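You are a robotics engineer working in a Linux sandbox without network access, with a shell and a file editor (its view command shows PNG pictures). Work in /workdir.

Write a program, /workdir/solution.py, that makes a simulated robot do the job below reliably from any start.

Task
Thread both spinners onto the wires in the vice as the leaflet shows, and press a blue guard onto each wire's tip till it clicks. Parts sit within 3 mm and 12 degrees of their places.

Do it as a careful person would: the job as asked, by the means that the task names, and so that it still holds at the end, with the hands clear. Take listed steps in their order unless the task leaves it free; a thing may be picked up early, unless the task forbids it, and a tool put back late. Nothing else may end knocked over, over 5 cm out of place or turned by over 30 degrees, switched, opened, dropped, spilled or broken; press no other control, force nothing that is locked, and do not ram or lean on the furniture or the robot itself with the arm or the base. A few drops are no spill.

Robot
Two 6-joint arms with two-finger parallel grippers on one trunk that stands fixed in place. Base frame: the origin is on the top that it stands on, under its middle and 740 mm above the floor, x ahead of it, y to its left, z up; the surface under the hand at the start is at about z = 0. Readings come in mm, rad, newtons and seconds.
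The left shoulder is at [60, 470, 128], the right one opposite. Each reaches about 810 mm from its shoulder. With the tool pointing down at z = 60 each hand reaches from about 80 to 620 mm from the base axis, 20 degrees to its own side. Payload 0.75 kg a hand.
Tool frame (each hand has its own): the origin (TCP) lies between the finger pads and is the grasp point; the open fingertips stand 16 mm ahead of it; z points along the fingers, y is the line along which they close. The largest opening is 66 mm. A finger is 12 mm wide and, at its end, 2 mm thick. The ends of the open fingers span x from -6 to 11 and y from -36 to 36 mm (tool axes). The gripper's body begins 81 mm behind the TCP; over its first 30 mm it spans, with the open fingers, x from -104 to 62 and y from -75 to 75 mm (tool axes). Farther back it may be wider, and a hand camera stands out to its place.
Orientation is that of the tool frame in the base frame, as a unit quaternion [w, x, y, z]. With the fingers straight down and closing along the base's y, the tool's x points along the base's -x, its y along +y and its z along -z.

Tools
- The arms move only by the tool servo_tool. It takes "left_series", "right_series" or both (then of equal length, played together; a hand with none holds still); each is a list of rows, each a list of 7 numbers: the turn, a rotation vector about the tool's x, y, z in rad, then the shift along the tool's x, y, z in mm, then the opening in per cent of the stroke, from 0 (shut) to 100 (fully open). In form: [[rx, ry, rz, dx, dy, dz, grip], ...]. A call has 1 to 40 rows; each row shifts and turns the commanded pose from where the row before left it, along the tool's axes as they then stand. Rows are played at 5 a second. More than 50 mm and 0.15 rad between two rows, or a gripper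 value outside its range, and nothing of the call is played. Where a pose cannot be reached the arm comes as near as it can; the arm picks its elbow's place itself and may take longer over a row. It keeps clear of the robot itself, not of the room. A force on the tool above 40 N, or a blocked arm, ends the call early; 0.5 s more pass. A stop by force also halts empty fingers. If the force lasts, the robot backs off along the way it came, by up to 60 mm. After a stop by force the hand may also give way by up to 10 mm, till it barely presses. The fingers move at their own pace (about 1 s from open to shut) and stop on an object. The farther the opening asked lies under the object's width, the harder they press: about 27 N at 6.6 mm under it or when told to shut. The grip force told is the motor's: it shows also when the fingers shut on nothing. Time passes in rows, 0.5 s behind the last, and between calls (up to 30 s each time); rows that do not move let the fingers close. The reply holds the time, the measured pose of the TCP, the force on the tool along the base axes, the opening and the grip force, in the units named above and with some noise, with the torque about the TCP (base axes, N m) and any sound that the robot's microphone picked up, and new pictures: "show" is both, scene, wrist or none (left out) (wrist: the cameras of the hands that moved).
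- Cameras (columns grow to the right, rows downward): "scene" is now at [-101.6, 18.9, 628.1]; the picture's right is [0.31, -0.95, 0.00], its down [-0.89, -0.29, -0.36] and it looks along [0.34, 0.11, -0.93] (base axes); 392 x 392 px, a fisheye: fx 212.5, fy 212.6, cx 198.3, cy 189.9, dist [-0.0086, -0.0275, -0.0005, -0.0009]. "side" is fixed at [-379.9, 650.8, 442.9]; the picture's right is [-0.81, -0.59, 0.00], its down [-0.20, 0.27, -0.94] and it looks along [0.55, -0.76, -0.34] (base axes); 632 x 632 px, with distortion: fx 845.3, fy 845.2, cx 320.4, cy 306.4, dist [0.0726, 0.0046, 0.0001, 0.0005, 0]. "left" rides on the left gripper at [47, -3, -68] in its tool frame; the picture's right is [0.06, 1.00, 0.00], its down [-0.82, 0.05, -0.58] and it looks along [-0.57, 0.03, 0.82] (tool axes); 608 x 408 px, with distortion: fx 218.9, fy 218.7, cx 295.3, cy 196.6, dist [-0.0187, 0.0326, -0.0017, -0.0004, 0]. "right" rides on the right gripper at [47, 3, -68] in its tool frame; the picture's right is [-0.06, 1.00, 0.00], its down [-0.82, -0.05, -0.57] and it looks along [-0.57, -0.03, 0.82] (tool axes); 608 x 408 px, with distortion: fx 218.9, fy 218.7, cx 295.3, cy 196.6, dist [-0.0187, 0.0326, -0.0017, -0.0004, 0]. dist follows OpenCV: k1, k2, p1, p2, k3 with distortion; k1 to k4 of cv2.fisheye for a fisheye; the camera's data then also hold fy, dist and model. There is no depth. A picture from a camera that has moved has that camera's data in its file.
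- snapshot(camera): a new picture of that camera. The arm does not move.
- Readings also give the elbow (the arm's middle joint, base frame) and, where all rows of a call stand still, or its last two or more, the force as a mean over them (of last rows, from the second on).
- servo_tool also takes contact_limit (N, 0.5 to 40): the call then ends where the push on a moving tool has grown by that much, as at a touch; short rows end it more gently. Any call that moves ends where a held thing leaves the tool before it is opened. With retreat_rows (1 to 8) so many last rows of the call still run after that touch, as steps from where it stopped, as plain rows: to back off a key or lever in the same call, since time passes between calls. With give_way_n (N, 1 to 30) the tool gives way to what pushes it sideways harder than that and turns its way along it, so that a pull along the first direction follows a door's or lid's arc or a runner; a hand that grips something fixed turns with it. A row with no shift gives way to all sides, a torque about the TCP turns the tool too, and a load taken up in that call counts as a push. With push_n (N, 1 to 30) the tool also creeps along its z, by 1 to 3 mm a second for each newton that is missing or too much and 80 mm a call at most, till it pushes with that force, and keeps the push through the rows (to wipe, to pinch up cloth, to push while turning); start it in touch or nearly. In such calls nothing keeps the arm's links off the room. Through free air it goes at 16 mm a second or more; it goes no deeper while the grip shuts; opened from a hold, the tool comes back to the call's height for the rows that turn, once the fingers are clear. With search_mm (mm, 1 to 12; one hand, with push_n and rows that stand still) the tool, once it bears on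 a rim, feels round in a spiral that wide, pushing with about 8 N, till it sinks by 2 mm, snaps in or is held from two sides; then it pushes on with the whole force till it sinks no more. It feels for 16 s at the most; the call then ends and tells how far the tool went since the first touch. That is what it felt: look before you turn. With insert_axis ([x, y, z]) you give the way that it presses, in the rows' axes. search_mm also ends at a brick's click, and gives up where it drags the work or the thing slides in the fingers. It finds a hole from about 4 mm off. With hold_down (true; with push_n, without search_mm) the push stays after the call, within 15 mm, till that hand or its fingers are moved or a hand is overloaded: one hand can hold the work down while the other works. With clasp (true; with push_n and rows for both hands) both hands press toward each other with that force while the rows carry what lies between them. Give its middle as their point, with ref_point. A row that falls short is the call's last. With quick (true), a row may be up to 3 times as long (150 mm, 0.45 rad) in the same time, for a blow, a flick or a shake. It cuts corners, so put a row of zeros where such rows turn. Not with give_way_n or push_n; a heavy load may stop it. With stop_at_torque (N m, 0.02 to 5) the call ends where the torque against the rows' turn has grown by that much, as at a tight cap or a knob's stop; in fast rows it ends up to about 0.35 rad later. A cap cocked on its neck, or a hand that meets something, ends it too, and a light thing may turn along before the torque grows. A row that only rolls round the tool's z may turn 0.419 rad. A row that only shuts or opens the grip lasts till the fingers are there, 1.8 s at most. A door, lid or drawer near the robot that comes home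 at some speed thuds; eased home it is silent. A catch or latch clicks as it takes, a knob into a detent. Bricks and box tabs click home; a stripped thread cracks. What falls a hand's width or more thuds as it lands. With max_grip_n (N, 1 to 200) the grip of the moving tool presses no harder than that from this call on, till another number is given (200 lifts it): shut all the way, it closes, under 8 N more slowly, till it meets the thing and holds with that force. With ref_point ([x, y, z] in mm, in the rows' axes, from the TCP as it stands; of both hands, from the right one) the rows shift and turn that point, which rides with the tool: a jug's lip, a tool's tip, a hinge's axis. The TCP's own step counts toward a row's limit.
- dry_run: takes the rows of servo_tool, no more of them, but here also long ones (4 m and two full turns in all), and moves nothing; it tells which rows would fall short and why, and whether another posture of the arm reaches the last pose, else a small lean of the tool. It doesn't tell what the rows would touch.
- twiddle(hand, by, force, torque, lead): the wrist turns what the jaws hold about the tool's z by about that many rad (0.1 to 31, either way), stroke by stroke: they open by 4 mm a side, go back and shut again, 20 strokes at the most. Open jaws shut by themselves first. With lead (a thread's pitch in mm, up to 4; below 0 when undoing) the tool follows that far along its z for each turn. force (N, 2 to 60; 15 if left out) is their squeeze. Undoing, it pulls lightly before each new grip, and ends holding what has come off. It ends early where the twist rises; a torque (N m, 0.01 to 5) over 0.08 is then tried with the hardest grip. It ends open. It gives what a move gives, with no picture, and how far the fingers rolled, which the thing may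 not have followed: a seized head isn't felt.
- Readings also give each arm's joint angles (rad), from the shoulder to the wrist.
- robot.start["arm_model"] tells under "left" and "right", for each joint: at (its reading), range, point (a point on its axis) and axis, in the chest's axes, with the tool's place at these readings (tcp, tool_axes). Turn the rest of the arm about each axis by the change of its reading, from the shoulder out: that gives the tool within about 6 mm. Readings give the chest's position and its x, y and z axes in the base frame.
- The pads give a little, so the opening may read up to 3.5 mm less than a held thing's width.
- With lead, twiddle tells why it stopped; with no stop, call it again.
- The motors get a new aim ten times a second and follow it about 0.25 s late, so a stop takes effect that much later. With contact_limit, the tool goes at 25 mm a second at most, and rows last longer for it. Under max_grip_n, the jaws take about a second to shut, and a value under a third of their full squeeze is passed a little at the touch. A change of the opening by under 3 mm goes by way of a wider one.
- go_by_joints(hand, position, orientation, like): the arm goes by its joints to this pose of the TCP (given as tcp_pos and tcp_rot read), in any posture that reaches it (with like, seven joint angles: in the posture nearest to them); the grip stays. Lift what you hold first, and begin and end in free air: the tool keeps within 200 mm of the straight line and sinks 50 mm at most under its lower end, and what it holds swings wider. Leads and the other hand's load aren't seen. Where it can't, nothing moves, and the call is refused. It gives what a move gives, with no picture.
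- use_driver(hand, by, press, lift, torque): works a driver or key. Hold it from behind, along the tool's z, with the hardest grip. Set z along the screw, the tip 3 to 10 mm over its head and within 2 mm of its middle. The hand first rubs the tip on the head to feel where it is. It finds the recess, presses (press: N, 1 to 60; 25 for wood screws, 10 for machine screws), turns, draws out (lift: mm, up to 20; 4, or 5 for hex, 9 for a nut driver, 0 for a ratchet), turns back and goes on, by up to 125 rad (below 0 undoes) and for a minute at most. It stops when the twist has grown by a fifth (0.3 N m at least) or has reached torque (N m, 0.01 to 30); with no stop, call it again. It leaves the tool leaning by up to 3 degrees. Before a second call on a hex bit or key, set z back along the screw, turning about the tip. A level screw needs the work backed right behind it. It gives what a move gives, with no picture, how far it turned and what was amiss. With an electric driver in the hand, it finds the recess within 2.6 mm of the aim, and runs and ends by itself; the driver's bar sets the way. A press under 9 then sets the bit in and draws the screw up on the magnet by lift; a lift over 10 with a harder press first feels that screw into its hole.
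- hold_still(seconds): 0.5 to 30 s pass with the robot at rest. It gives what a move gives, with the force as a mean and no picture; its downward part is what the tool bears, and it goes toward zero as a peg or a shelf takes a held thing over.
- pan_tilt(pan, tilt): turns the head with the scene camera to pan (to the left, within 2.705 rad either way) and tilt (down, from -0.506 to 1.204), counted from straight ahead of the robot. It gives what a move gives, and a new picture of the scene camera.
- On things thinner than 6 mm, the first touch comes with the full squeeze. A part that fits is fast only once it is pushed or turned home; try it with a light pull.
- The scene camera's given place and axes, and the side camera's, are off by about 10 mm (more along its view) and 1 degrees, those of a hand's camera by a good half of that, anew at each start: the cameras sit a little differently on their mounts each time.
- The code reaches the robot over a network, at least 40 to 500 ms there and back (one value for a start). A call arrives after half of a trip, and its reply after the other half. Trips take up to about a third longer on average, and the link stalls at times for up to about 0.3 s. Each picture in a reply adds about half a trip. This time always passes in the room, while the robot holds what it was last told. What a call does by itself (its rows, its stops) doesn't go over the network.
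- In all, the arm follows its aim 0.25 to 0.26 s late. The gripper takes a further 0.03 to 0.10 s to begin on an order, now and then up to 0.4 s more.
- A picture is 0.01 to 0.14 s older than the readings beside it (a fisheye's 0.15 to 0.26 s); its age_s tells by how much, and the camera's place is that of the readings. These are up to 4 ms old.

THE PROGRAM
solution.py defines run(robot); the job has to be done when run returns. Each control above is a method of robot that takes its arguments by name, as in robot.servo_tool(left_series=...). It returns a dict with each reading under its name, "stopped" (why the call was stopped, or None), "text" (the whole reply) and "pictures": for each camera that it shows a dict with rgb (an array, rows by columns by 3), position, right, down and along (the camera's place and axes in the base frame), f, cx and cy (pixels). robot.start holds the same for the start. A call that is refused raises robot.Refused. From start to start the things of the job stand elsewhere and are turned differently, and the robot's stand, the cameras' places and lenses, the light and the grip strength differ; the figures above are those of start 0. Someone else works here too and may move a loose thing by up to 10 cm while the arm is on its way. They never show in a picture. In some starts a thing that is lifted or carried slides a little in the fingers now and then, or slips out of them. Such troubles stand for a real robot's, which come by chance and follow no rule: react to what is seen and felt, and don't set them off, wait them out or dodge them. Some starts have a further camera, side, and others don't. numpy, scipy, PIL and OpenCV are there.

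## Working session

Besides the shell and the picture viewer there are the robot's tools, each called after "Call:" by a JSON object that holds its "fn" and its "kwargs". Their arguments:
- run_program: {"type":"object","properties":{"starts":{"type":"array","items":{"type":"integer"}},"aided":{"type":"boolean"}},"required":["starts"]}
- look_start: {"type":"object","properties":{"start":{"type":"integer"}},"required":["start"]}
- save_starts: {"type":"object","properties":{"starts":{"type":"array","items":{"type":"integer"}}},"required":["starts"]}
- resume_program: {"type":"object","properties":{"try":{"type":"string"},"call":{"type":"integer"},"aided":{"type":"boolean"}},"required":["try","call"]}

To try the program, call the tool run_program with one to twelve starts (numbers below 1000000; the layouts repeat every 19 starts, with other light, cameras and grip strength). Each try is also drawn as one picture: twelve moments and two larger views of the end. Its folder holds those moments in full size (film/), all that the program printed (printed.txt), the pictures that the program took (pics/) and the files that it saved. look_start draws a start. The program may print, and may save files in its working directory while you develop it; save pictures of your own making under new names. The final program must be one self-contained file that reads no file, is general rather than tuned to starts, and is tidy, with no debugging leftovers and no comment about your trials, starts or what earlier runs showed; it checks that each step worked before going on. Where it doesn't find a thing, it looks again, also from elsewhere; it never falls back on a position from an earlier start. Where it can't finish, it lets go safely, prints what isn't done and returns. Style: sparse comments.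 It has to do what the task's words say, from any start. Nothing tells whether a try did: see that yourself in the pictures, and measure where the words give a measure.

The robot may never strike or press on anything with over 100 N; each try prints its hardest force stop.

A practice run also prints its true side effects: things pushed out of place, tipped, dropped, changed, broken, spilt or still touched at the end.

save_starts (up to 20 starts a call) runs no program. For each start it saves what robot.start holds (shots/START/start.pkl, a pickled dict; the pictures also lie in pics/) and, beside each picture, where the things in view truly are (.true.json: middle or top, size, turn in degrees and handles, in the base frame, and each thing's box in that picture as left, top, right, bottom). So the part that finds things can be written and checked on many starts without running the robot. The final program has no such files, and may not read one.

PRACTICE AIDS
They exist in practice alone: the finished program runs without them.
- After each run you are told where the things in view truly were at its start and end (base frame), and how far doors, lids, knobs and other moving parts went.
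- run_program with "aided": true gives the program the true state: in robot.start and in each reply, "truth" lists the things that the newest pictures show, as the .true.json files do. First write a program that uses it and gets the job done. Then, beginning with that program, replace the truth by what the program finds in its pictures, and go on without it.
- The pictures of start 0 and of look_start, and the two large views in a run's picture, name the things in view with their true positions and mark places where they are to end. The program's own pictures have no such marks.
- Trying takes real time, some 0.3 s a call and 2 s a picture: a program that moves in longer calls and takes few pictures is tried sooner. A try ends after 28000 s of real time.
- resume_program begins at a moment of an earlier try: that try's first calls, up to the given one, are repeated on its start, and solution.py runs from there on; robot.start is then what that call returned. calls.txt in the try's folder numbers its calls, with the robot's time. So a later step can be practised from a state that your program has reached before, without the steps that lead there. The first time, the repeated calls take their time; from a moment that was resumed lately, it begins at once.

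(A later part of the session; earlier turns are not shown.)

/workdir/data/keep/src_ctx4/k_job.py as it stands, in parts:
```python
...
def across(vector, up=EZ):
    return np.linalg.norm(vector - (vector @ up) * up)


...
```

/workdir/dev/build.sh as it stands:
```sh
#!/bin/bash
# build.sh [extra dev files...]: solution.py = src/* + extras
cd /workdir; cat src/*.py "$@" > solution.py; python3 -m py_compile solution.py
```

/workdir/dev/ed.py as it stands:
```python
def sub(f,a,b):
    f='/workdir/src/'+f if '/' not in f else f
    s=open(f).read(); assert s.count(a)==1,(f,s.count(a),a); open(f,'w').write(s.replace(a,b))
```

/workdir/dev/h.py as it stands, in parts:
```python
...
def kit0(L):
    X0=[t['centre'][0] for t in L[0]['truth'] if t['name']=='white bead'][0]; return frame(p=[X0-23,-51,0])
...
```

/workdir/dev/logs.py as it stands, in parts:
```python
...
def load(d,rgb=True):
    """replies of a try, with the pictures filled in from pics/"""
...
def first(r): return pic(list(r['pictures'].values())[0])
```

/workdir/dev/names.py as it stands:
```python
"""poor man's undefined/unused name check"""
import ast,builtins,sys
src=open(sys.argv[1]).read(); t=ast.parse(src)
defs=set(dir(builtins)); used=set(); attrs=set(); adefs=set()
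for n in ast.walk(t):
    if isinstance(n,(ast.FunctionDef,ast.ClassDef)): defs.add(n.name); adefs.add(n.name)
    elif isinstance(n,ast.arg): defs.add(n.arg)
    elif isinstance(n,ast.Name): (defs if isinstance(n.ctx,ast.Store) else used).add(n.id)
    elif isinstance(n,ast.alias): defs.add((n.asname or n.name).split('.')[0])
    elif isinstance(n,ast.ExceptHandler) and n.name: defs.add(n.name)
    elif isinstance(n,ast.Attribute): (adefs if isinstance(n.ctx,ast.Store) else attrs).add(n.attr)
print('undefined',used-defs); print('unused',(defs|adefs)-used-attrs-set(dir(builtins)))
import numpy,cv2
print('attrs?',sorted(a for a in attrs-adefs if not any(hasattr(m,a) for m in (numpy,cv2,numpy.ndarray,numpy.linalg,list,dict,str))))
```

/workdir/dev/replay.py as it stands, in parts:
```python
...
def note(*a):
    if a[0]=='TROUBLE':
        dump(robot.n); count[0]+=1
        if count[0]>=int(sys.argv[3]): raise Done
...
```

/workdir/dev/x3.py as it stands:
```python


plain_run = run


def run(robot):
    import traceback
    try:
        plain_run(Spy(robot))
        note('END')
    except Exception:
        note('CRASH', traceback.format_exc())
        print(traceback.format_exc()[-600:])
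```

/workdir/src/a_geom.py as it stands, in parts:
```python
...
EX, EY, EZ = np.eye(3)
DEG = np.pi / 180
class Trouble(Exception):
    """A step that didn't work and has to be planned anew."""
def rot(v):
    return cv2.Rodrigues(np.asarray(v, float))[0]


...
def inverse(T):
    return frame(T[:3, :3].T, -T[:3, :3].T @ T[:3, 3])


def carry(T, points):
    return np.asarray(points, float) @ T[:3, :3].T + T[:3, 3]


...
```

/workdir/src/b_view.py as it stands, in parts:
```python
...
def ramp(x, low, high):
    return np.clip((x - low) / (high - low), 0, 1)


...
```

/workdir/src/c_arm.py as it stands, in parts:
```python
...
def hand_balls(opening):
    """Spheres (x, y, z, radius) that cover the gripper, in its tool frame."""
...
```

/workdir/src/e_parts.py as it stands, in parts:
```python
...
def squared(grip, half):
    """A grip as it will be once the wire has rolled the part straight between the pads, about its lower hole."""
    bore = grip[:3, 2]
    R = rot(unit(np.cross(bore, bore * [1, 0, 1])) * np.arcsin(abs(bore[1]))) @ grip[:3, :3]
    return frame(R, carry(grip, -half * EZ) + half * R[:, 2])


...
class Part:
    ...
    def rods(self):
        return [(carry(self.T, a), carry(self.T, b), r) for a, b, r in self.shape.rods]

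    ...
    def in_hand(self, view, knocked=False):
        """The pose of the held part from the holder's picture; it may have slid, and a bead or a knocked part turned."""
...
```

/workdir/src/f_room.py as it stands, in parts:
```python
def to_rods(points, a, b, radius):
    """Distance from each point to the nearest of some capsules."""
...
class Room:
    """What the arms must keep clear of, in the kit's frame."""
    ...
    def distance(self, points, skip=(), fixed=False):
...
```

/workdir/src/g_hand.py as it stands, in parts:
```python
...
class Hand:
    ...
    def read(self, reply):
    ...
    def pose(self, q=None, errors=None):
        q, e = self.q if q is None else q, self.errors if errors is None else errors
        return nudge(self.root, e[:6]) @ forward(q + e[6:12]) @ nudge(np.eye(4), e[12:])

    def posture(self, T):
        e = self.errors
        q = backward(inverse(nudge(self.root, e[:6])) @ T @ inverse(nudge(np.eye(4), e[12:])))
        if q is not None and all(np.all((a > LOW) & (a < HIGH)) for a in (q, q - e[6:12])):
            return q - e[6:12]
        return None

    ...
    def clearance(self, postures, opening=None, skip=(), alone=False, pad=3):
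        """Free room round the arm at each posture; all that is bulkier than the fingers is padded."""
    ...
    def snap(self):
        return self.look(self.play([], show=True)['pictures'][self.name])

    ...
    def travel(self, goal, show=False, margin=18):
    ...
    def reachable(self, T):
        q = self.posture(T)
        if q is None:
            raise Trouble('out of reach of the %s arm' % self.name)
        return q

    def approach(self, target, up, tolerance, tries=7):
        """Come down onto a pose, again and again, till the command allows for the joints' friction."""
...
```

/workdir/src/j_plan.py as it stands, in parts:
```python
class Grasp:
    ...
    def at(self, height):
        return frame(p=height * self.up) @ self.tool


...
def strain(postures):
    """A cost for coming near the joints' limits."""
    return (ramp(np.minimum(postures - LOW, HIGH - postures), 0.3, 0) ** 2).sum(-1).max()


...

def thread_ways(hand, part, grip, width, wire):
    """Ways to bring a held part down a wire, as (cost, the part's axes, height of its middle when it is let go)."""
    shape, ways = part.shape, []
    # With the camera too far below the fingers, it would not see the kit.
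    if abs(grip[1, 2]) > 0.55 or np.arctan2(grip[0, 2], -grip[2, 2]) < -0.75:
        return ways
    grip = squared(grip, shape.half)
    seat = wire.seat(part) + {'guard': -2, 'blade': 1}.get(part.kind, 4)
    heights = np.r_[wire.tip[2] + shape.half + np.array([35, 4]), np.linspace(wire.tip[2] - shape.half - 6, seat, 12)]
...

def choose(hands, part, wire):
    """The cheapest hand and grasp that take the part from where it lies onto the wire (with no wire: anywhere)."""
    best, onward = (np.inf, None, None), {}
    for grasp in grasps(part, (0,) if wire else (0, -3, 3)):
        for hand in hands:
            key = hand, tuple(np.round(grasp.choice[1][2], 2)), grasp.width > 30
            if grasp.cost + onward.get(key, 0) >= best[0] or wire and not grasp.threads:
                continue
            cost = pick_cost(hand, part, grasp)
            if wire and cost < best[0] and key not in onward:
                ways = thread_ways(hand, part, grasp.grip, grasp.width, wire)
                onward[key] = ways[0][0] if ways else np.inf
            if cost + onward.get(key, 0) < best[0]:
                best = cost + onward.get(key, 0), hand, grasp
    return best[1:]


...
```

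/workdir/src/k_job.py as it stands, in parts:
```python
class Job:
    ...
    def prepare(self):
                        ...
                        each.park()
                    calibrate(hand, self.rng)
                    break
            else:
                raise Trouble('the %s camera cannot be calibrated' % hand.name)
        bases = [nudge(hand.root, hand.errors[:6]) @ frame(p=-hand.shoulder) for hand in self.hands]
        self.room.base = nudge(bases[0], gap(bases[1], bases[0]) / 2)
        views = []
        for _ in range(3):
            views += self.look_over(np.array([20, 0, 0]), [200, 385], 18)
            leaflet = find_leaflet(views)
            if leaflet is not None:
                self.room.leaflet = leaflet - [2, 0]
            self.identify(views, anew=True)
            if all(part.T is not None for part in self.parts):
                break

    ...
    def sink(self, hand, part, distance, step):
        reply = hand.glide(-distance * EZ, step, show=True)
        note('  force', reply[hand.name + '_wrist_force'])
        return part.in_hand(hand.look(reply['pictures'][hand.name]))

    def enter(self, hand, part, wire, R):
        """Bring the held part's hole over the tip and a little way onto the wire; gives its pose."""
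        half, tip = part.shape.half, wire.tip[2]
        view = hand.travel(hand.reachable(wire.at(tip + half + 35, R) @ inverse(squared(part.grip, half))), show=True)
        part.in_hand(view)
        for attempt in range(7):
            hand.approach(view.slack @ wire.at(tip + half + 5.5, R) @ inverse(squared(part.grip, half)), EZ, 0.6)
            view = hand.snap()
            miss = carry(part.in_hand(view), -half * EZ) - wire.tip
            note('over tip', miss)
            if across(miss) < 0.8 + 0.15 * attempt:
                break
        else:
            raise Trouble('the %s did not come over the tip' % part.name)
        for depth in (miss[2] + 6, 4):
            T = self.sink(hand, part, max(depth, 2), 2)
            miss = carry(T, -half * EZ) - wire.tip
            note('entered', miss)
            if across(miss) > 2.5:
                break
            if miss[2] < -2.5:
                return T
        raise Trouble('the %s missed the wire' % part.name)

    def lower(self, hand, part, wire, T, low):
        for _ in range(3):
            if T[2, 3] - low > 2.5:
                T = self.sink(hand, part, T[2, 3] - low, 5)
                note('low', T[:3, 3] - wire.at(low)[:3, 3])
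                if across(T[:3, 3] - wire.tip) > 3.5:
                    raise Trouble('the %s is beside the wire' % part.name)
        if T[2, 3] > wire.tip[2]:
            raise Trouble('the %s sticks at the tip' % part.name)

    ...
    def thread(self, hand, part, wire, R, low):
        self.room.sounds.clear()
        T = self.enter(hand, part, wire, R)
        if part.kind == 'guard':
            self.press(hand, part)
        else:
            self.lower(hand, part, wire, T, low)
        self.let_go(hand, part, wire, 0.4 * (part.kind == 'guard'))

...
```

```bash
cd /workdir && python3 - <<'E'
import sys; sys.path.insert(0,'dev')
from ed import sub
s=open('src/j_plan.py').read()
a=s.index('def thread_ways'); b=s.index('def choose(')
s=s[:a]+'''def way_down(hand, part, grip, width, wire, R, margin):
    """Bringing a held part down a wire with its axes at R: (cost, R, height of its middle when it is let go) or None."""
    shape, grip, postures = part.shape, squared(grip, part.shape.half), []
    seat = wire.seat(part) + {'guard': -2, 'blade': 1}.get(part.kind, 4)
    heights = np.r_[wire.tip[2] + shape.half + np.array([35, 4]), np.linspace(wire.tip[2] - shape.half - 6, seat, 12)]
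    if part.kind == 'guard' or seat > heights[2]:
        heights = np.r_[heights[:2], seat]
    bulk = hand_balls(width)
    bulk = bulk[bulk[:, 1] == 0]
    for z in heights:
        tool = wire.at(z, R) @ inverse(grip)
        q = hand.posture(tool)
        if q is None or (to_rods(carry(tool, bulk[:, :3]), *map(np.array, zip(*wire.rods()))) - bulk[:, 3]).min() < margin + 2:
            break
        postures.append(q)
    if len(postures) < 3:
        return None
    free = hand.clearance(postures, width + 10, [wire, part, *wire.stack], alone=True)
    count = int(np.argmin(np.r_[free, 0] > margin))
    if count < (len(heights) if shape.wings else 3):
        return None
    low = heights[count - 1]
    return strain(np.array(postures[:count])) + ramp(free[:count].min(), 25, 6) ** 2 + ((low - seat) / 60) ** 2, R, low


def thread_ways(hand, part, grip, width, wire):
    """All ways down the wire with this grip, the cheapest first."""
    # With the camera too far below the fingers, it would not see the kit.
    if abs(grip[1, 2]) > 0.55 or np.arctan2(grip[0, 2], -grip[2, 2]) < -0.75:
        return []
    yaws = np.arange(90, 450, 180 if part.shape.wings else 15) * DEG
    return sorted(filter(None, (way_down(hand, part, grip, width, wire, rot(EZ * yaw), 6) for yaw in yaws)),
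                  key=lambda way: way[0])


'''+s[b:]
open('src/j_plan.py','w').write(s)
k='src/k_job.py'
sub(k,'''    def enter(self, hand, part, wire, R):
        """Bring the held part's hole over the tip and a little way onto the wire; gives its pose."""
        half, tip = part.shape.half, wire.tip[2]
        view = hand.travel(hand.reachable(wire.at(tip + half + 35, R) @ inverse(squared(part.grip, half))), show=True)
        part.in_hand(view)
        for attempt in range(7):
            hand.approach(view.slack @ wire.at(tip + half + 5.5, R) @ inverse(squared(part.grip, half)), EZ, 0.6)
            view = hand.snap()
            miss = carry(part.in_hand(view), -half * EZ) - wire.tip
            note('over tip', miss)
            if across(miss) < 0.8 + 0.15 * attempt:
                break
        else:
            raise Trouble('the %s did not come over the tip' % part.name)
        for depth in (miss[2] + 6, 4):
            T = self.sink(hand, part, max(depth, 2), 2)
            miss = carry(T, -half * EZ) - wire.tip
''','''    def align(self, hand, part, wire, R):
        """Bring the held part's hole over the tip; gives its height above it, and how low the grip as seen lets it go."""
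        half, tip = part.shape.half, wire.tip[2]
        view = hand.travel(hand.reachable(wire.at(tip + half + 35, R) @ inverse(squared(part.grip, half))), show=True)
        part.in_hand(view)
        for attempt in range(7):
            way = way_down(hand, part, part.grip, hand.width, wire, R, 2)
            if way is None:
                raise Trouble('the %s has shifted in the fingers' % part.name)
            hand.approach(view.slack @ wire.at(tip + half + 5.5, R) @ inverse(squared(part.grip, half)), EZ, 0.6)
            view = hand.snap()
            miss = carry(part.in_hand(view), -half * EZ) - wire.tip
            note('over tip', miss)
            if across(miss) < 0.8 + 0.15 * attempt:
                return miss[2], way[2]
        raise Trouble('the %s did not come over the tip' % part.name)

    def enter(self, hand, part, wire, height):
        """Lower the aligned part a little way onto the wire; gives its pose."""
        for depth in (height + 6, 4):
            T = self.sink(hand, part, max(depth, 2), 2)
            miss = carry(T, -part.shape.half * EZ) - wire.tip
''')
sub(k,'''        for _ in range(3):
            if T[2, 3] - low > 2.5:
                T = self.sink(hand, part, T[2, 3] - low, 5)
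                note('low', T[:3, 3] - wire.at(low)[:3, 3])
                if across(T[:3, 3] - wire.tip) > 3.5:
                    raise Trouble('the %s is beside the wire' % part.name)
''','''        if T[2, 3] - low > 2.5:
            T = self.sink(hand, part, T[2, 3] - low, 5)
            note('low', T[:3, 3] - wire.at(low)[:3, 3], low)
        if across(T[:3, 3] - wire.tip) > 3.5:
            raise Trouble('the %s is beside the wire' % part.name)
''')
sub(k,'''        T = self.enter(hand, part, wire, R)
''','''        height, lowest = self.align(hand, part, wire, R)
        T = self.enter(hand, part, wire, height)
''')
sub(k,"self.lower(hand, part, wire, T, low)","self.lower(hand, part, wire, T, max(low, lowest))")
E
sed -n '/def sink/,/def on_wire/p' src/k_job.py; cat dev/tp.py
```

```text
    def sink(self, hand, part, distance, step):
        reply = hand.glide(-distance * EZ, step, show=True)
        note('  force', reply[hand.name + '_wrist_force'])
        return part.in_hand(hand.look(reply['pictures'][hand.name]))

    def align(self, hand, part, wire, R):
        """Bring the held part's hole over the tip; gives its height above it, and how low the grip as seen lets it go."""
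        half, tip = part.shape.half, wire.tip[2]
        view = hand.travel(hand.reachable(wire.at(tip + half + 35, R) @ inverse(squared(part.grip, half))), show=True)
        part.in_hand(view)
        for attempt in range(7):
            way = way_down(hand, part, part.grip, hand.width, wire, R, 2)
            if way is None:
                raise Trouble('the %s has shifted in the fingers' % part.name)
            hand.approach(view.slack @ wire.at(tip + half + 5.5, R) @ inverse(squared(part.grip, half)), EZ, 0.6)
            view = hand.snap()
            miss = carry(part.in_hand(view), -half * EZ) - wire.tip
            note('over tip', miss)
            if across(miss) < 0.8 + 0.15 * attempt:
                return miss[2], way[2]
        raise Trouble('the %s did not come over the tip' % part.name)

    def enter(self, hand, part, wire, height):
        """Lower the aligned part a little way onto the wire; gives its pose."""
        for depth in (height + 6, 4):
            T = self.sink(hand, part, max(depth, 2), 2)
            miss = carry(T, -part.shape.half * EZ) - wire.tip
            note('entered', miss)
            if across(miss) > 2.5:
                break
            if miss[2] < -2.5:
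                return T
        raise Trouble('the %s missed the wire' % part.name)

    def lower(self, hand, part, wire, T, low):
        if T[2, 3] - low > 2.5:
            T = self.sink(hand, part, T[2, 3] - low, 5)
            note('low', T[:3, 3] - wire.at(low)[:3, 3], low)
        if across(T[:3, 3] - wire.tip) > 3.5:
            raise Trouble('the %s is beside the wire' % part.name)
        if T[2, 3] > wire.tip[2]:
            raise Trouble('the %s sticks at the tip' % part.name)

    def press(self, hand, part):
        for _ in range(20):
            if self.room.clicked():
                return
            reply = hand.glide(-2.5 * EZ, 1.3)
            note('PRESS', hand.pose(hand.goal)[:3, 3] - hand.pose()[:3, 3], carry(hand.pose(), part.grip[:3, 3]), reply[hand.name + '_wrist_force'], hand.width)
            if reply[hand.name + '_wrist_force'][2] > 26 and not self.room.clicked():
                break
        raise Trouble('the %s did not click' % part.name)

    def let_go(self, hand, part, wire, push=0.0):
        hand.grip(min(hand.width + 14, OPEN), push)
        hand.load, part.T, part.grip, part.last_seen = None, None, None, wire.tip
        hand.rise(wire.tip[2] + 45)

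    def thread(self, hand, part, wire, R, low):
        self.room.sounds.clear()
        height, lowest = self.align(hand, part, wire, R)
        T = self.enter(hand, part, wire, height)
        if part.kind == 'guard':
            self.press(hand, part)
        else:
            self.lower(hand, part, wire, T, max(low, lowest))
        self.let_go(hand, part, wire, 0.4 * (part.kind == 'guard'))

    def on_wire(self, part, wire, least=0.4):
from dev.sv import *
import dev.h
dev.h.note=lambda *a:None
class R0:
    def __init__(s,L): s.start=L[0]
def setup(s):
    L=load(runname(s),False); base,lf,found=pickle.load(open('/workdir/data/found%d.pkl'%s,'rb'))
    parts=[Part(n) for step in LEAFLET for n in step]
    for p,(n,T,peg) in zip(parts,found): p.T,p.on_peg=(T,peg) if T is not None else (frame(p=[23,140,22]),True)
    room=Room(base,parts); room.leaflet=lf; hands=[Hand(R0(L),n,room) for n in ('right','left')]; hands[0].other,hands[1].other=hands[::-1]
    for h in hands: h.q=h.aim=h.rest
    return room,hands,parts
def one(s):
    room,hands,parts=setup(s); t0=time.time(); out='%d: '%s
    for i,p in enumerate(parts):
        wire=room.wires[i%2]; h,g=choose(hands,p,wire); c=pick_cost(h,p,g) if h else 0
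        if h is None: out+='NONE(%s %s any:%s) '%(p.name,p.T[:3,3].round(),choose(hands,p,None)[0] is not None)
        else:
            w=thread_ways(h,p,g.grip,g.width,wire)[0]
            out+='%s%d/%.0f%s '%(h.name[0],round(np.degrees(np.arctan2(g.choice[1][2,0],-g.choice[1][2,2]))),w[2]-wire.seat(p),'' if c<1.5 else '(%s %.1f)'%(p.kind,c))
        p.T=wire.at(wire.seat(p)); wire.stack.append(p)
    return out+'%.0fs'%(time.time()-t0)
if __name__=='__main__':
    from multiprocessing import Pool
    for o in Pool(2).imap(one,[int(a) for a in sys.argv[1:]] or SS): print(o)
```

```bash
cd /workdir && cat > dev/t2.py <<'E'
from dev.h import *
def loadall(f):
    o=[]; fh=open(f,'rb')
    while 1:
        try: o.append(pickle.load(fh))
        except Exception: return o
out=[]
for d in sorted(glob.glob('runs/02[2346]_*')):
    L=loadall(d+'/log.pkl'); E=loadall(d+'/extra.pkl')
    if 'truth' not in L[0]: continue
    room=Room(inverse(kit0(L)),[]); room.leaflet=np.array([185.,0])
    for e in E:
        B=hand_balls(e['width']); B=B[B[:,3]>15]; c=carry(e['tool'],B[:,:3]); fr=room.distance(c)-B[:,3]; i=np.argmin(fr)
        F=L[e['n']][e['hand']+'_wrist_force']
        if fr[i]<5 or np.linalg.norm(F)>12: out.append((d[5:],e['n'],e['hand'][0],e['load'] and e['load'][0],round(float(fr[i]),1),B[i,:3],c[i].round(),F))
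for o in out: print(*o)
E
python3 -m dev.t2 | cut -c1-150 | head -70
```

```text
022_start114 58 l red sleeve 3.4 [  0.    18.75 -30.  ] [-73.  47. 148.] [0.0, -1.2, 2.0]
022_start114 130 l black bead 4.9 [  0.    19.95 -30.  ] [-40.  73. 150.] [-0.4, 0.0, 2.4]
022_start114 152 r white bead 2.9 [  0.    19.95 -30.  ] [-57. -72. 134.] [0.1, 0.4, 1.3]
022_start114 174 r brass body 3.8 [  0.   20.1 -30. ] [-46.  26. 150.] [0.1, -0.4, 3.4]
022_start114 225 l None 39.1 [  0.   46.9 -30. ] [  6.  69. 185.] [-3.2, 11.5, -3.1]
022_start114 285 r silver body 4.4 [  0.  -20.3 -30. ] [-65. -69. 147.] [0.1, -0.6, 2.5]
022_start114 305 l yellow bead 4.6 [  0.   19.9 -30. ] [-40.  73. 171.] [-0.1, 0.0, 2.4]
022_start114 346 r brass bell 4.9 [  0.   -21.85 -30.  ] [-72.  62. 181.] [-0.8, 1.2, 2.8]
022_start114 369 r yellow bead 1.0 [  0.   -19.65 -30.  ] [-63. -67. 174.] [-0.5, 0.9, 2.8]
022_start114 411 r red bead 1.8 [  0. -20. -30.] [-66.  63. 199.] [0.4, 1.1, 3.1]
022_start114 412 r red bead 0.8 [  0. -20. -30.] [-66.  63. 192.] [0.6, 1.4, 2.3]
022_start114 476 r silver blade 1.1 [  0.  -18.4 -30. ] [-47.  67. 204.] [1.1, 6.3, 8.7]
022_start114 507 l black bead 55.9 [  0.    19.95 -30.  ] [-54. -25. 244.] [2.5, -12.4, 3.8]
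022_start114 520 l None 49.6 [  0.  47. -30.] [ -8.   7. 227.] [0.9, -11.6, 3.9]
022_start114 556 l blue guard 38.2 [  0.  -19.6 -30. ] [-40. -29. 226.] [2.0, -13.6, 2.5]
022_start114 557 l blue guard 28.1 [  0.  -19.6 -30. ] [-40. -29. 215.] [1.1, -12.3, 2.6]
022_start115 54 r red sleeve 2.3 [  0.   18.5 -30. ] [-47.  28. 145.] [1.0, -0.6, 3.2]
022_start115 173 r white bead 3.6 [  0.  -19.8 -30. ] [-65. -69. 133.] [-0.8, -0.5, 2.5]
022_start115 194 r brass body 3.5 [  0.   -20.25 -30.  ] [-60.  29. 151.] [-0.1, 0.1, 1.7]
022_start115 243 r None 38.3 [  0. -55. -50.] [-109.   50.  223.] [1.3, 11.9, 2.4]
022_start115 266 l yellow bead 4.7 [  0.  20. -30.] [-41.  73. 168.] [-0.2, -0.1, 2.0]
022_start115 280 l orange bead 63.9 [  0.  20. -30.] [-54. -18. 250.] [-3.9, 10.9, -4.0]
022_start115 291 l None 31.7 [  0.  -46.9 -30. ] [-97. -51. 193.] [1.8, -12.6, 2.4]
022_start115 325 r yellow bead 3.5 [  0.  -19.5 -30. ] [-35. -68. 173.] [0.6, 0.5, 2.5]
022_start115 352 l None 14.4 [  0.   -54.75 -50.  ] [-29.  83. 209.] [4.4, -11.1, 2.0]
022_start115 370 l red bead 0.5 [  0.    19.85 -30.  ] [-69.  41. 194.] [-0.2, -2.1, 2.6]
022_start115 393 r brass blade 3.2 [  0.   18.4 -30. ] [-68. -52. 187.] [-0.4, 0.6, 2.8]
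022_start115 429 r silver blade 1.6 [  0.  -18.4 -30. ] [-40.  35. 204.] [1.9, 8.0, 5.2]
022_start115 444 l black bead 51.7 [  0.   19.9 -30. ] [-75. -53. 240.] [1.9, -12.8, 3.6]
022_start115 555 l None 28.7 [  0.   46.8 -30. ] [-30.  20. 225.] [2.1, -11.8, 3.7]
022_start117 55 l red sleeve 2.2 [  0.    18.35 -30.  ] [-68.  36. 145.] [0.1, -1.8, 2.5]
022_start117 94 l black bead 4.2 [  0.  -19.9 -30. ] [-28.  40. 149.] [1.5, -0.8, 2.5]
022_start117 116 r white bead 3.4 [  0.   -19.85 -30.  ] [-68. -34. 136.] [0.9, -0.5, 1.4]
022_start117 136 l brass body 4.5 [  0.   19.9 -30. ] [-47.  75. 151.] [0.3, -2.2, 1.8]
022_start117 159 r silver body 2.3 [  0.   19.9 -30. ] [-56. -72. 149.] [-0.4, -0.1, 2.5]
022_start117 222 r yellow bead 28.3 [ -85.    0. -113.] [179.  70. 122.] [-6.9, -9.9, -1.5]
022_start117 243 r yellow bead 59.4 [  0.   19.9 -30. ] [-56.  33. 269.] [2.6, 12.4, 3.8]
022_start117 250 r yellow bead 0.1 [  0.   19.9 -30. ] [-56.  31. 168.] [-0.5, 0.1, 1.7]
022_start117 267 l orange bead 35.7 [  0.  -19.8 -30. ] [-23. -43. 221.] [3.3, -11.3, 2.6]
022_start117 273 l None 31.5 [  0.   -46.85 -30.  ] [-95. -54. 197.] [1.9, -13.1, 3.1]
022_start117 322 l None 36.6 [  0.    46.85 -30.  ] [  4.  68. 184.] [-5.6, 10.7, -3.1]
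022_start117 361 l None 23.4 [ -85.    0. -113.] [-49. -19. 220.] [0.3, -13.8, 1.9]
022_start117 379 r None 66.1 [  0.  -46.9 -30. ] [175.  59. 170.] [6.0, 11.0, 1.5]
022_start118 60 r None 35.5 [  0.  55. -72.] [  8.  36. 202.] [4.9, 13.0, 2.1]
022_start118 134 l black bead 4.4 [  0.  20. -30.] [-40.  73. 146.] [-0.1, 0.6, 2.2]
022_start118 157 r white bead 3.6 [  0.  -19.6 -30. ] [-64. -69. 134.] [-0.7, 0.1, 2.2]
022_start118 192 r brass body 3.9 [  0.   19.7 -30. ] [-58.  27. 149.] [0.2, 1.2, 2.9]
022_start118 270 l yellow bead 3.5 [  0.  -19.8 -30. ] [-45.  73. 167.] [-0.7, -1.0, 3.3]
022_start118 293 l None 33.7 [  0.   -54.85 -50.  ] [-99. -60. 209.] [2.5, -12.0, 1.5]
022_start118 331 r yellow bead 3.2 [  0.   -19.45 -30.  ] [-32. -65. 174.] [0.2, 1.4, 3.2]
022_start118 420 r silver blade 0.9 [  0.    18.35 -30.  ] [-62.  36. 202.] [-1.1, -2.6, 2.8]
022_start118 436 l black bead 54.8 [  0.  20. -30.] [-76. -51. 243.] [0.4, -11.7, 3.9]
022_start121 60 r red sleeve 2.0 [  0.   -18.55 -30.  ] [-58.  29. 146.] [-0.7, 0.4, 3.5]
022_start121 100 r None 3.6 [ -85.    0. -113.] [-279.    3.  216.] [1.0, -2.0, 1.3]
022_start121 104 r None 2.7 [ -85.    0. -113.] [-278.    3.  216.] [-1.0, 2.2, 1.7]
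022_start121 108 r None 3.3 [ -85.    0. -113.] [-279.    4.  213.] [-2.0, 3.5, 0.5]
022_start121 112 r None 3.0 [ -85.    0. -113.] [-279.    4.  212.] [-2.0, 4.4, 0.8]
022_start121 116 r None 3.6 [ -85.    0. -113.] [-279.    3.  214.] [-2.6, 3.6, 1.2]
022_start121 120 r None 3.7 [ -85.    0. -113.] [-279.    2.  215.] [-0.1, 0.4, 1.2]
022_start121 123 r None 0.2 [  0.    26.15 -30.  ] [-285.   29.   53.] [-0.7, 0.2, 2.6]
022_start121 161 r None 34.2 [  0. -62. -90.] [  2.  71. 173.] [-4.8, -11.5, -2.0]
022_start121 182 r white bead 2.7 [  0.   19.8 -30. ] [-57. -72. 135.] [-0.1, 0.0, 3.1]
022_start121 238 r silver body 3.6 [  0.  20. -30.] [-63. -70. 150.] [-0.3, -0.2, 2.7]
022_start121 260 l yellow bead 3.9 [  0.   19.9 -30. ] [-74.  46. 169.] [-0.7, -0.7, 2.7]
022_start121 283 l orange bead 33.8 [  0.   19.9 -30. ] [-57. -24. 219.] [2.5, -11.6, 3.0]
022_start121 290 l None 34.7 [  0.  -54.8 -50. ] [-99. -66. 208.] [1.3, -13.7, 2.3]
022_start121 312 r None 62.0 [  0. -62. -90.] [ 22.  94. 162.] [5.2, 12.6, 1.2]
022_start121 425 l red bead 4.7 [  0.   -19.85 -30.  ] [-30.  36. 190.] [1.5, -3.4, 2.0]
022_start121 492 r silver blade 40.2 [  0.   -18.35 -30.  ] [-32.  44. 249.] [2.9, 11.3, 4.4]
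022_start121 494 r silver blade 3.7 [  0.    18.35 -30.  ] [-63.  63. 207.] [1.7, 3.9, 4.1]Traceback (most recent call last):
  File "<frozen runpy>", line 203, in _run_module_as_main
  File "<frozen runpy>", line 88, in _run_code
  File "/workdir/dev/t2.py", line 16, in <module>
    for o in out: print(*o)
                  ~~~~~^^^^
BrokenPipeError: [Errno 32] Broken pipe
```

```bash
cd /workdir && sed -i 's/B=B\[B\[:,3\]>15\]/B=B[(B[:,3]>15)\&(B[:,2]<-40)]/; s/if fr\[i\]<5 or np.linalg.norm(F)>12/if fr[i]<7 or np.linalg.norm(F)>17/' dev/t2.py; python3 -m dev.t2 | cut -c1-150 | head -50
```

```text
022_start114 58 l red sleeve 4.8 [  0.    26.75 -50.  ] [-83.  45. 167.] [0.0, -1.2, 2.0]
022_start114 111 l green sleeve 5.2 [ -85.    0. -113.] [74. 34. 46.] [0.8, 0.3, 2.3]
022_start114 130 l black bead 6.8 [  0.    27.95 -50.  ] [-36.  82. 169.] [-0.4, 0.0, 2.4]
022_start114 152 r white bead 3.9 [  0.    27.95 -50.  ] [-59. -81. 153.] [0.1, 0.4, 1.3]
022_start114 174 r brass body 5.5 [  0.   28.1 -50. ] [-44.  17. 169.] [0.1, -0.4, 3.4]
022_start114 285 r silver body 5.8 [  0.  -28.3 -50. ] [-72. -76. 167.] [0.1, -0.6, 2.5]
022_start114 305 l yellow bead 6.2 [  0.   27.9 -50. ] [-37.  82. 190.] [-0.1, 0.0, 2.4]
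022_start115 54 r red sleeve 3.7 [  0.   26.5 -50. ] [-45.  19. 164.] [1.0, -0.6, 3.2]
022_start115 173 r white bead 5.0 [  0.  -27.8 -50. ] [-71. -76. 153.] [-0.8, -0.5, 2.5]
022_start115 194 r brass body 4.8 [  0.   -28.25 -50.  ] [-65.  20. 170.] [-0.1, 0.1, 1.7]
022_start115 266 l yellow bead 6.7 [  0.  28. -50.] [-37.  82. 187.] [-0.2, -0.1, 2.0]
022_start117 55 l red sleeve 3.7 [  0.    26.35 -50.  ] [-75.  30. 164.] [0.1, -1.8, 2.5]
022_start117 94 l black bead 6.0 [  0.  -27.9 -50. ] [-19.  36. 168.] [1.5, -0.8, 2.5]
022_start117 116 r white bead 4.8 [  0.   -27.85 -50.  ] [-74. -28. 155.] [0.9, -0.5, 1.4]
022_start117 136 l brass body 6.0 [  0.   27.9 -50. ] [-46.  84. 170.] [0.3, -2.2, 1.8]
022_start117 159 r silver body 3.8 [  0.   27.9 -50. ] [-59. -81. 168.] [-0.4, -0.1, 2.5]
022_start117 250 r yellow bead 0.3 [  0.   27.9 -50. ] [-58.  23. 187.] [-0.5, 0.1, 1.7]
022_start118 134 l black bead 6.2 [  0.  28. -50.] [-37.  82. 165.] [-0.1, 0.6, 2.2]
022_start118 157 r white bead 5.1 [  0.  -27.6 -50. ] [-70. -76. 154.] [-0.7, 0.1, 2.2]
022_start118 192 r brass body 5.2 [  0.   27.7 -50. ] [-61.  19. 168.] [0.2, 1.2, 2.9]
022_start118 270 l yellow bead 5.0 [  0.  -27.8 -50. ] [-43.  83. 186.] [-0.7, -1.0, 3.3]
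022_start121 60 r red sleeve 3.4 [  0.   -26.55 -50.  ] [-62.  21. 165.] [-0.7, 0.4, 3.5]
022_start121 96 r None 5.5 [ -85.    0. -113.] [-277.   -0.  214.] [3.3, -6.5, -0.2]
022_start121 100 r None 3.6 [ -85.    0. -113.] [-279.    3.  216.] [1.0, -2.0, 1.3]
022_start121 104 r None 2.7 [ -85.    0. -113.] [-278.    3.  216.] [-1.0, 2.2, 1.7]
022_start121 108 r None 3.3 [ -85.    0. -113.] [-279.    4.  213.] [-2.0, 3.5, 0.5]
022_start121 112 r None 3.0 [ -85.    0. -113.] [-279.    4.  212.] [-2.0, 4.4, 0.8]
022_start121 116 r None 3.6 [ -85.    0. -113.] [-279.    3.  214.] [-2.6, 3.6, 1.2]
022_start121 120 r None 3.7 [ -85.    0. -113.] [-279.    2.  215.] [-0.1, 0.4, 1.2]
022_start121 123 r None 6.7 [  0.    34.15 -50.  ] [-297.   39.   68.] [-0.7, 0.2, 2.6]
022_start121 182 r white bead 4.0 [  0.   27.8 -50. ] [-59. -81. 154.] [-0.1, 0.0, 3.1]
022_start121 238 r silver body 5.2 [  0.  28. -50.] [-68. -78. 169.] [-0.3, -0.2, 2.7]
022_start121 260 l yellow bead 5.2 [  0.   27.9 -50. ] [-83.  43. 188.] [-0.7, -0.7, 2.7]
022_start123 102 l black bead 6.3 [  0.   -27.85 -50.  ] [-16.  45. 165.] [0.3, 0.2, 3.2]
022_start123 145 r brass body 5.4 [  0.  -28.1 -50. ] [-64.  19. 166.] [1.3, 1.4, 5.1]
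022_start123 174 r silver body 6.1 [  0.    27.95 -50.  ] [-16. -45. 167.] [0.5, 0.0, 3.3]
022_start123 204 l yellow bead 4.8 [  0.   -27.75 -50.  ] [-71.  75. 192.] [-1.1, 2.1, 5.4]
022_start125 53 r red sleeve 4.2 [  0.   26.6 -50. ] [-18.  47. 171.] [0.0, -0.1, 2.1]
022_start125 96 l black bead 6.6 [  0.   27.9 -50. ] [-55.  84. 169.] [0.0, -0.9, 2.6]
022_start125 117 r white bead 3.3 [  0.  -27.8 -50. ] [-72. -27. 158.] [0.2, 0.9, 2.1]
022_start125 138 l brass body 5.4 [  0.    28.05 -50.  ] [-47.  83. 167.] [1.0, 1.1, 7.2]
022_start125 165 r silver body 3.5 [  0.  -27.9 -50. ] [-73. -72. 170.] [0.0, 0.7, 2.1]
022_start125 214 l yellow bead 0.8 [  0.   27.6 -50. ] [-53.  79. 189.] [-0.2, -1.5, 3.9]
022_start125 311 r None 4.4 [  0.   -54.75 -50.  ] [ 203. -196.  106.] [3.7, 4.3, -1.3]
022_start125 315 r None 3.1 [ -85.    0. -113.] [ 218. -125.  143.] [1.7, 0.6, 2.6]
022_start129 130 l black bead 6.0 [  0.   27.8 -50. ] [-45.  84. 167.] [-0.4, 0.4, 1.8]
022_start129 153 r white bead 4.8 [  0.   27.9 -50. ] [-61. -81. 153.] [0.3, 0.1, 2.2]
022_start129 163 r None 1.4 [  0.   35.9 -50. ] [ 200. -189.   93.] [0.5, 1.7, 2.6]
022_start129 246 r silver body 4.7 [  0.  -28.2 -50. ] [-78. -68. 167.] [0.5, 0.2, 1.8]
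022_start129 267 l yellow bead 5.6 [  0.   27.8 -50. ] [-55.  83. 189.] [-0.2, -0.9, 1.7]
```

```bash
cd /workdir && sed -i 's/B\[:,2\]<-40/B[:,2]<-75/; s/if fr\[i\]<7 or/if fr[i]<8 or/' dev/t2.py; python3 -m dev.t2 | grep -v 022_start121| cut -c1-150 | head -40; export OMP_NUM_THREADS=1 OPENBLAS_NUM_THREADS=1; timeout 400 python3 -m dev.tp 0 12 3 8
```

```text
022_start114 111 l green sleeve 5.2 [ -85.    0. -113.] [74. 34. 46.] [0.8, 0.3, 2.3]
022_start114 425 r None 7.7 [  0.  62. -90.] [ 201. -180.   96.] [0.5, 0.1, 2.0]
022_start123 123 r white bead 7.0 [ 52.   0. -80.] [-43. -49. 197.] [0.0, 0.6, 3.3]
022_start125 315 r None 3.1 [ -85.    0. -113.] [ 218. -125.  143.] [1.7, 0.6, 2.6]
022_start129 163 r None 5.0 [  0.  62. -90.] [ 222. -206.  131.] [0.5, 1.7, 2.6]
023_start133 59 l red sleeve 7.7 [ 52.   0. -80.] [-72.  44. 205.] [-0.6, -0.6, 1.7]
023_start135 55 r red sleeve 6.9 [  0.   0. -92.] [-70.  31. 205.] [-1.1, -1.1, 2.7]
023_start138 51 r red sleeve 7.6 [  0.   0. -92.] [-35.  26. 204.] [0.4, 0.3, 3.0]
023_start138 92 l black bead 2.8 [  0.   0. -92.] [-31.  62. 205.] [-1.5, 1.8, 6.0]
023_start138 149 r None -4.4 [  0. -62. -90.] [ 229. -164.  124.] [1.4, -0.2, 2.2]
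023_start138 151 r None -4.1 [  0. -62. -90.] [ 228. -161.  123.] [0.2, -0.7, 1.9]
023_start138 416 l None 3.7 [  0. -62. -90.] [218. 144. 120.] [-0.3, -0.6, 2.1]
023_start139 100 l black bead 7.2 [ 52.   0. -80.] [-67.  45. 210.] [-0.3, -0.9, 2.4]
023_start139 311 r None 2.5 [ -85.    0. -113.] [214. -28. 134.] [0.5, 1.9, 1.9]
023_start139 315 r None 2.0 [  0. -62. -90.] [220. -20. 120.] [0.7, -0.1, 2.6]
023_start141 44 r None 4.5 [ 52.   0. -80.] [203.  -4.  83.] [0.2, 0.8, 1.8]
023_start141 95 l black bead 5.5 [ 52.   0. -80.] [-67.  45. 207.] [-0.8, -0.3, 1.6]
023_start147 62 r red sleeve 7.8 [  0.   0. -92.] [-70.  29. 202.] [0.5, 0.8, 2.3]
023_start150 53 r red sleeve 7.1 [  0.   0. -92.] [-79.  51. 200.] [0.3, -0.9, 2.7]
024_start152 79 r green sleeve 6.4 [ 52.   0. -80.] [-46. -46. 196.] [-1.4, -0.3, 3.3]
024_start152 306 r None 7.3 [  0.  62. -90.] [ 201. -180.   94.] [1.4, 0.6, 2.7]
024_start152 327 r None -1.1 [ 52.   0. -80.] [ 203. -161.   72.] [-0.2, 1.1, 2.5]
024_start152 359 r None 2.0 [  0.  62. -90.] [ 207. -145.   94.] [-0.3, -0.5, 1.2]
024_start153 53 r red sleeve 7.2 [  0.   0. -92.] [-71.  30. 202.] [0.5, 1.1, 2.4]
024_start153 95 l black bead 5.4 [ 52.   0. -80.] [-68.  45. 207.] [1.7, -0.6, 1.5]
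024_start155 56 l red sleeve 7.9 [  0.   0. -92.] [-79.  57. 202.] [0.3, -1.5, 3.7]
024_start155 245 l brass bell 5.6 [ -85.    0. -113.] [54. 86. 47.] [-0.4, 1.3, 1.7]
024_start155 320 r None 4.7 [ -85.    0. -113.] [ 216. -154.  143.] [0.7, 1.1, 1.2]
024_start164 308 r None 5.9 [  0. -62. -90.] [215.  38. 119.] [-0.8, -0.1, 2.4]
024_start166 95 l black bead 7.8 [ 52.   0. -80.] [-68.  45. 210.] [-0.3, -1.3, 1.7]
0: r16/31 r24/18 l16/20 r16/4 r16/4 r16/4 l16/4 l24/4 r16/4 r8/4 l16/4 NONE(brass blade [ 115. -140.    6.] any:True) r0/1 l24/4 l16/4 l24/-2 l8/-2 14s
12: r24/40 r24/18 l16/20 r16/4 r16/4 l64/4 l16/4 l24/4 r16/4 r8/4 l16/4 r8/1 r0/1 l24/4 l16/4 r16/-2 r16/-2 12s
3: l16/31 r24/18 l16/20 r16/4 r16/4 r16/4 l16/4 l24/4 r96/8(bell 5.3) r8/4 l16/4 r8/1 r0/1 l24/4 l16/4 r16/-2 r16/-2 13s
8: l64/4 r24/18 l16/20 r16/4 r72/4 r16/4 l16/4 l24/4 l8/4 r8/4 l16/4 r8/1 l0/1 l24/4 l16/4 r16/-2 r16/-2 13s
```

```bash
cd /workdir && dev/build.sh dev/spy.py dev/x3.py && python3 dev/names.py solution.py | head -2; cp -r src data/keep/src_run026
```

```text
undefined set()
unused {'time', '__getattr__', '_', 'os', '__init__'}
```

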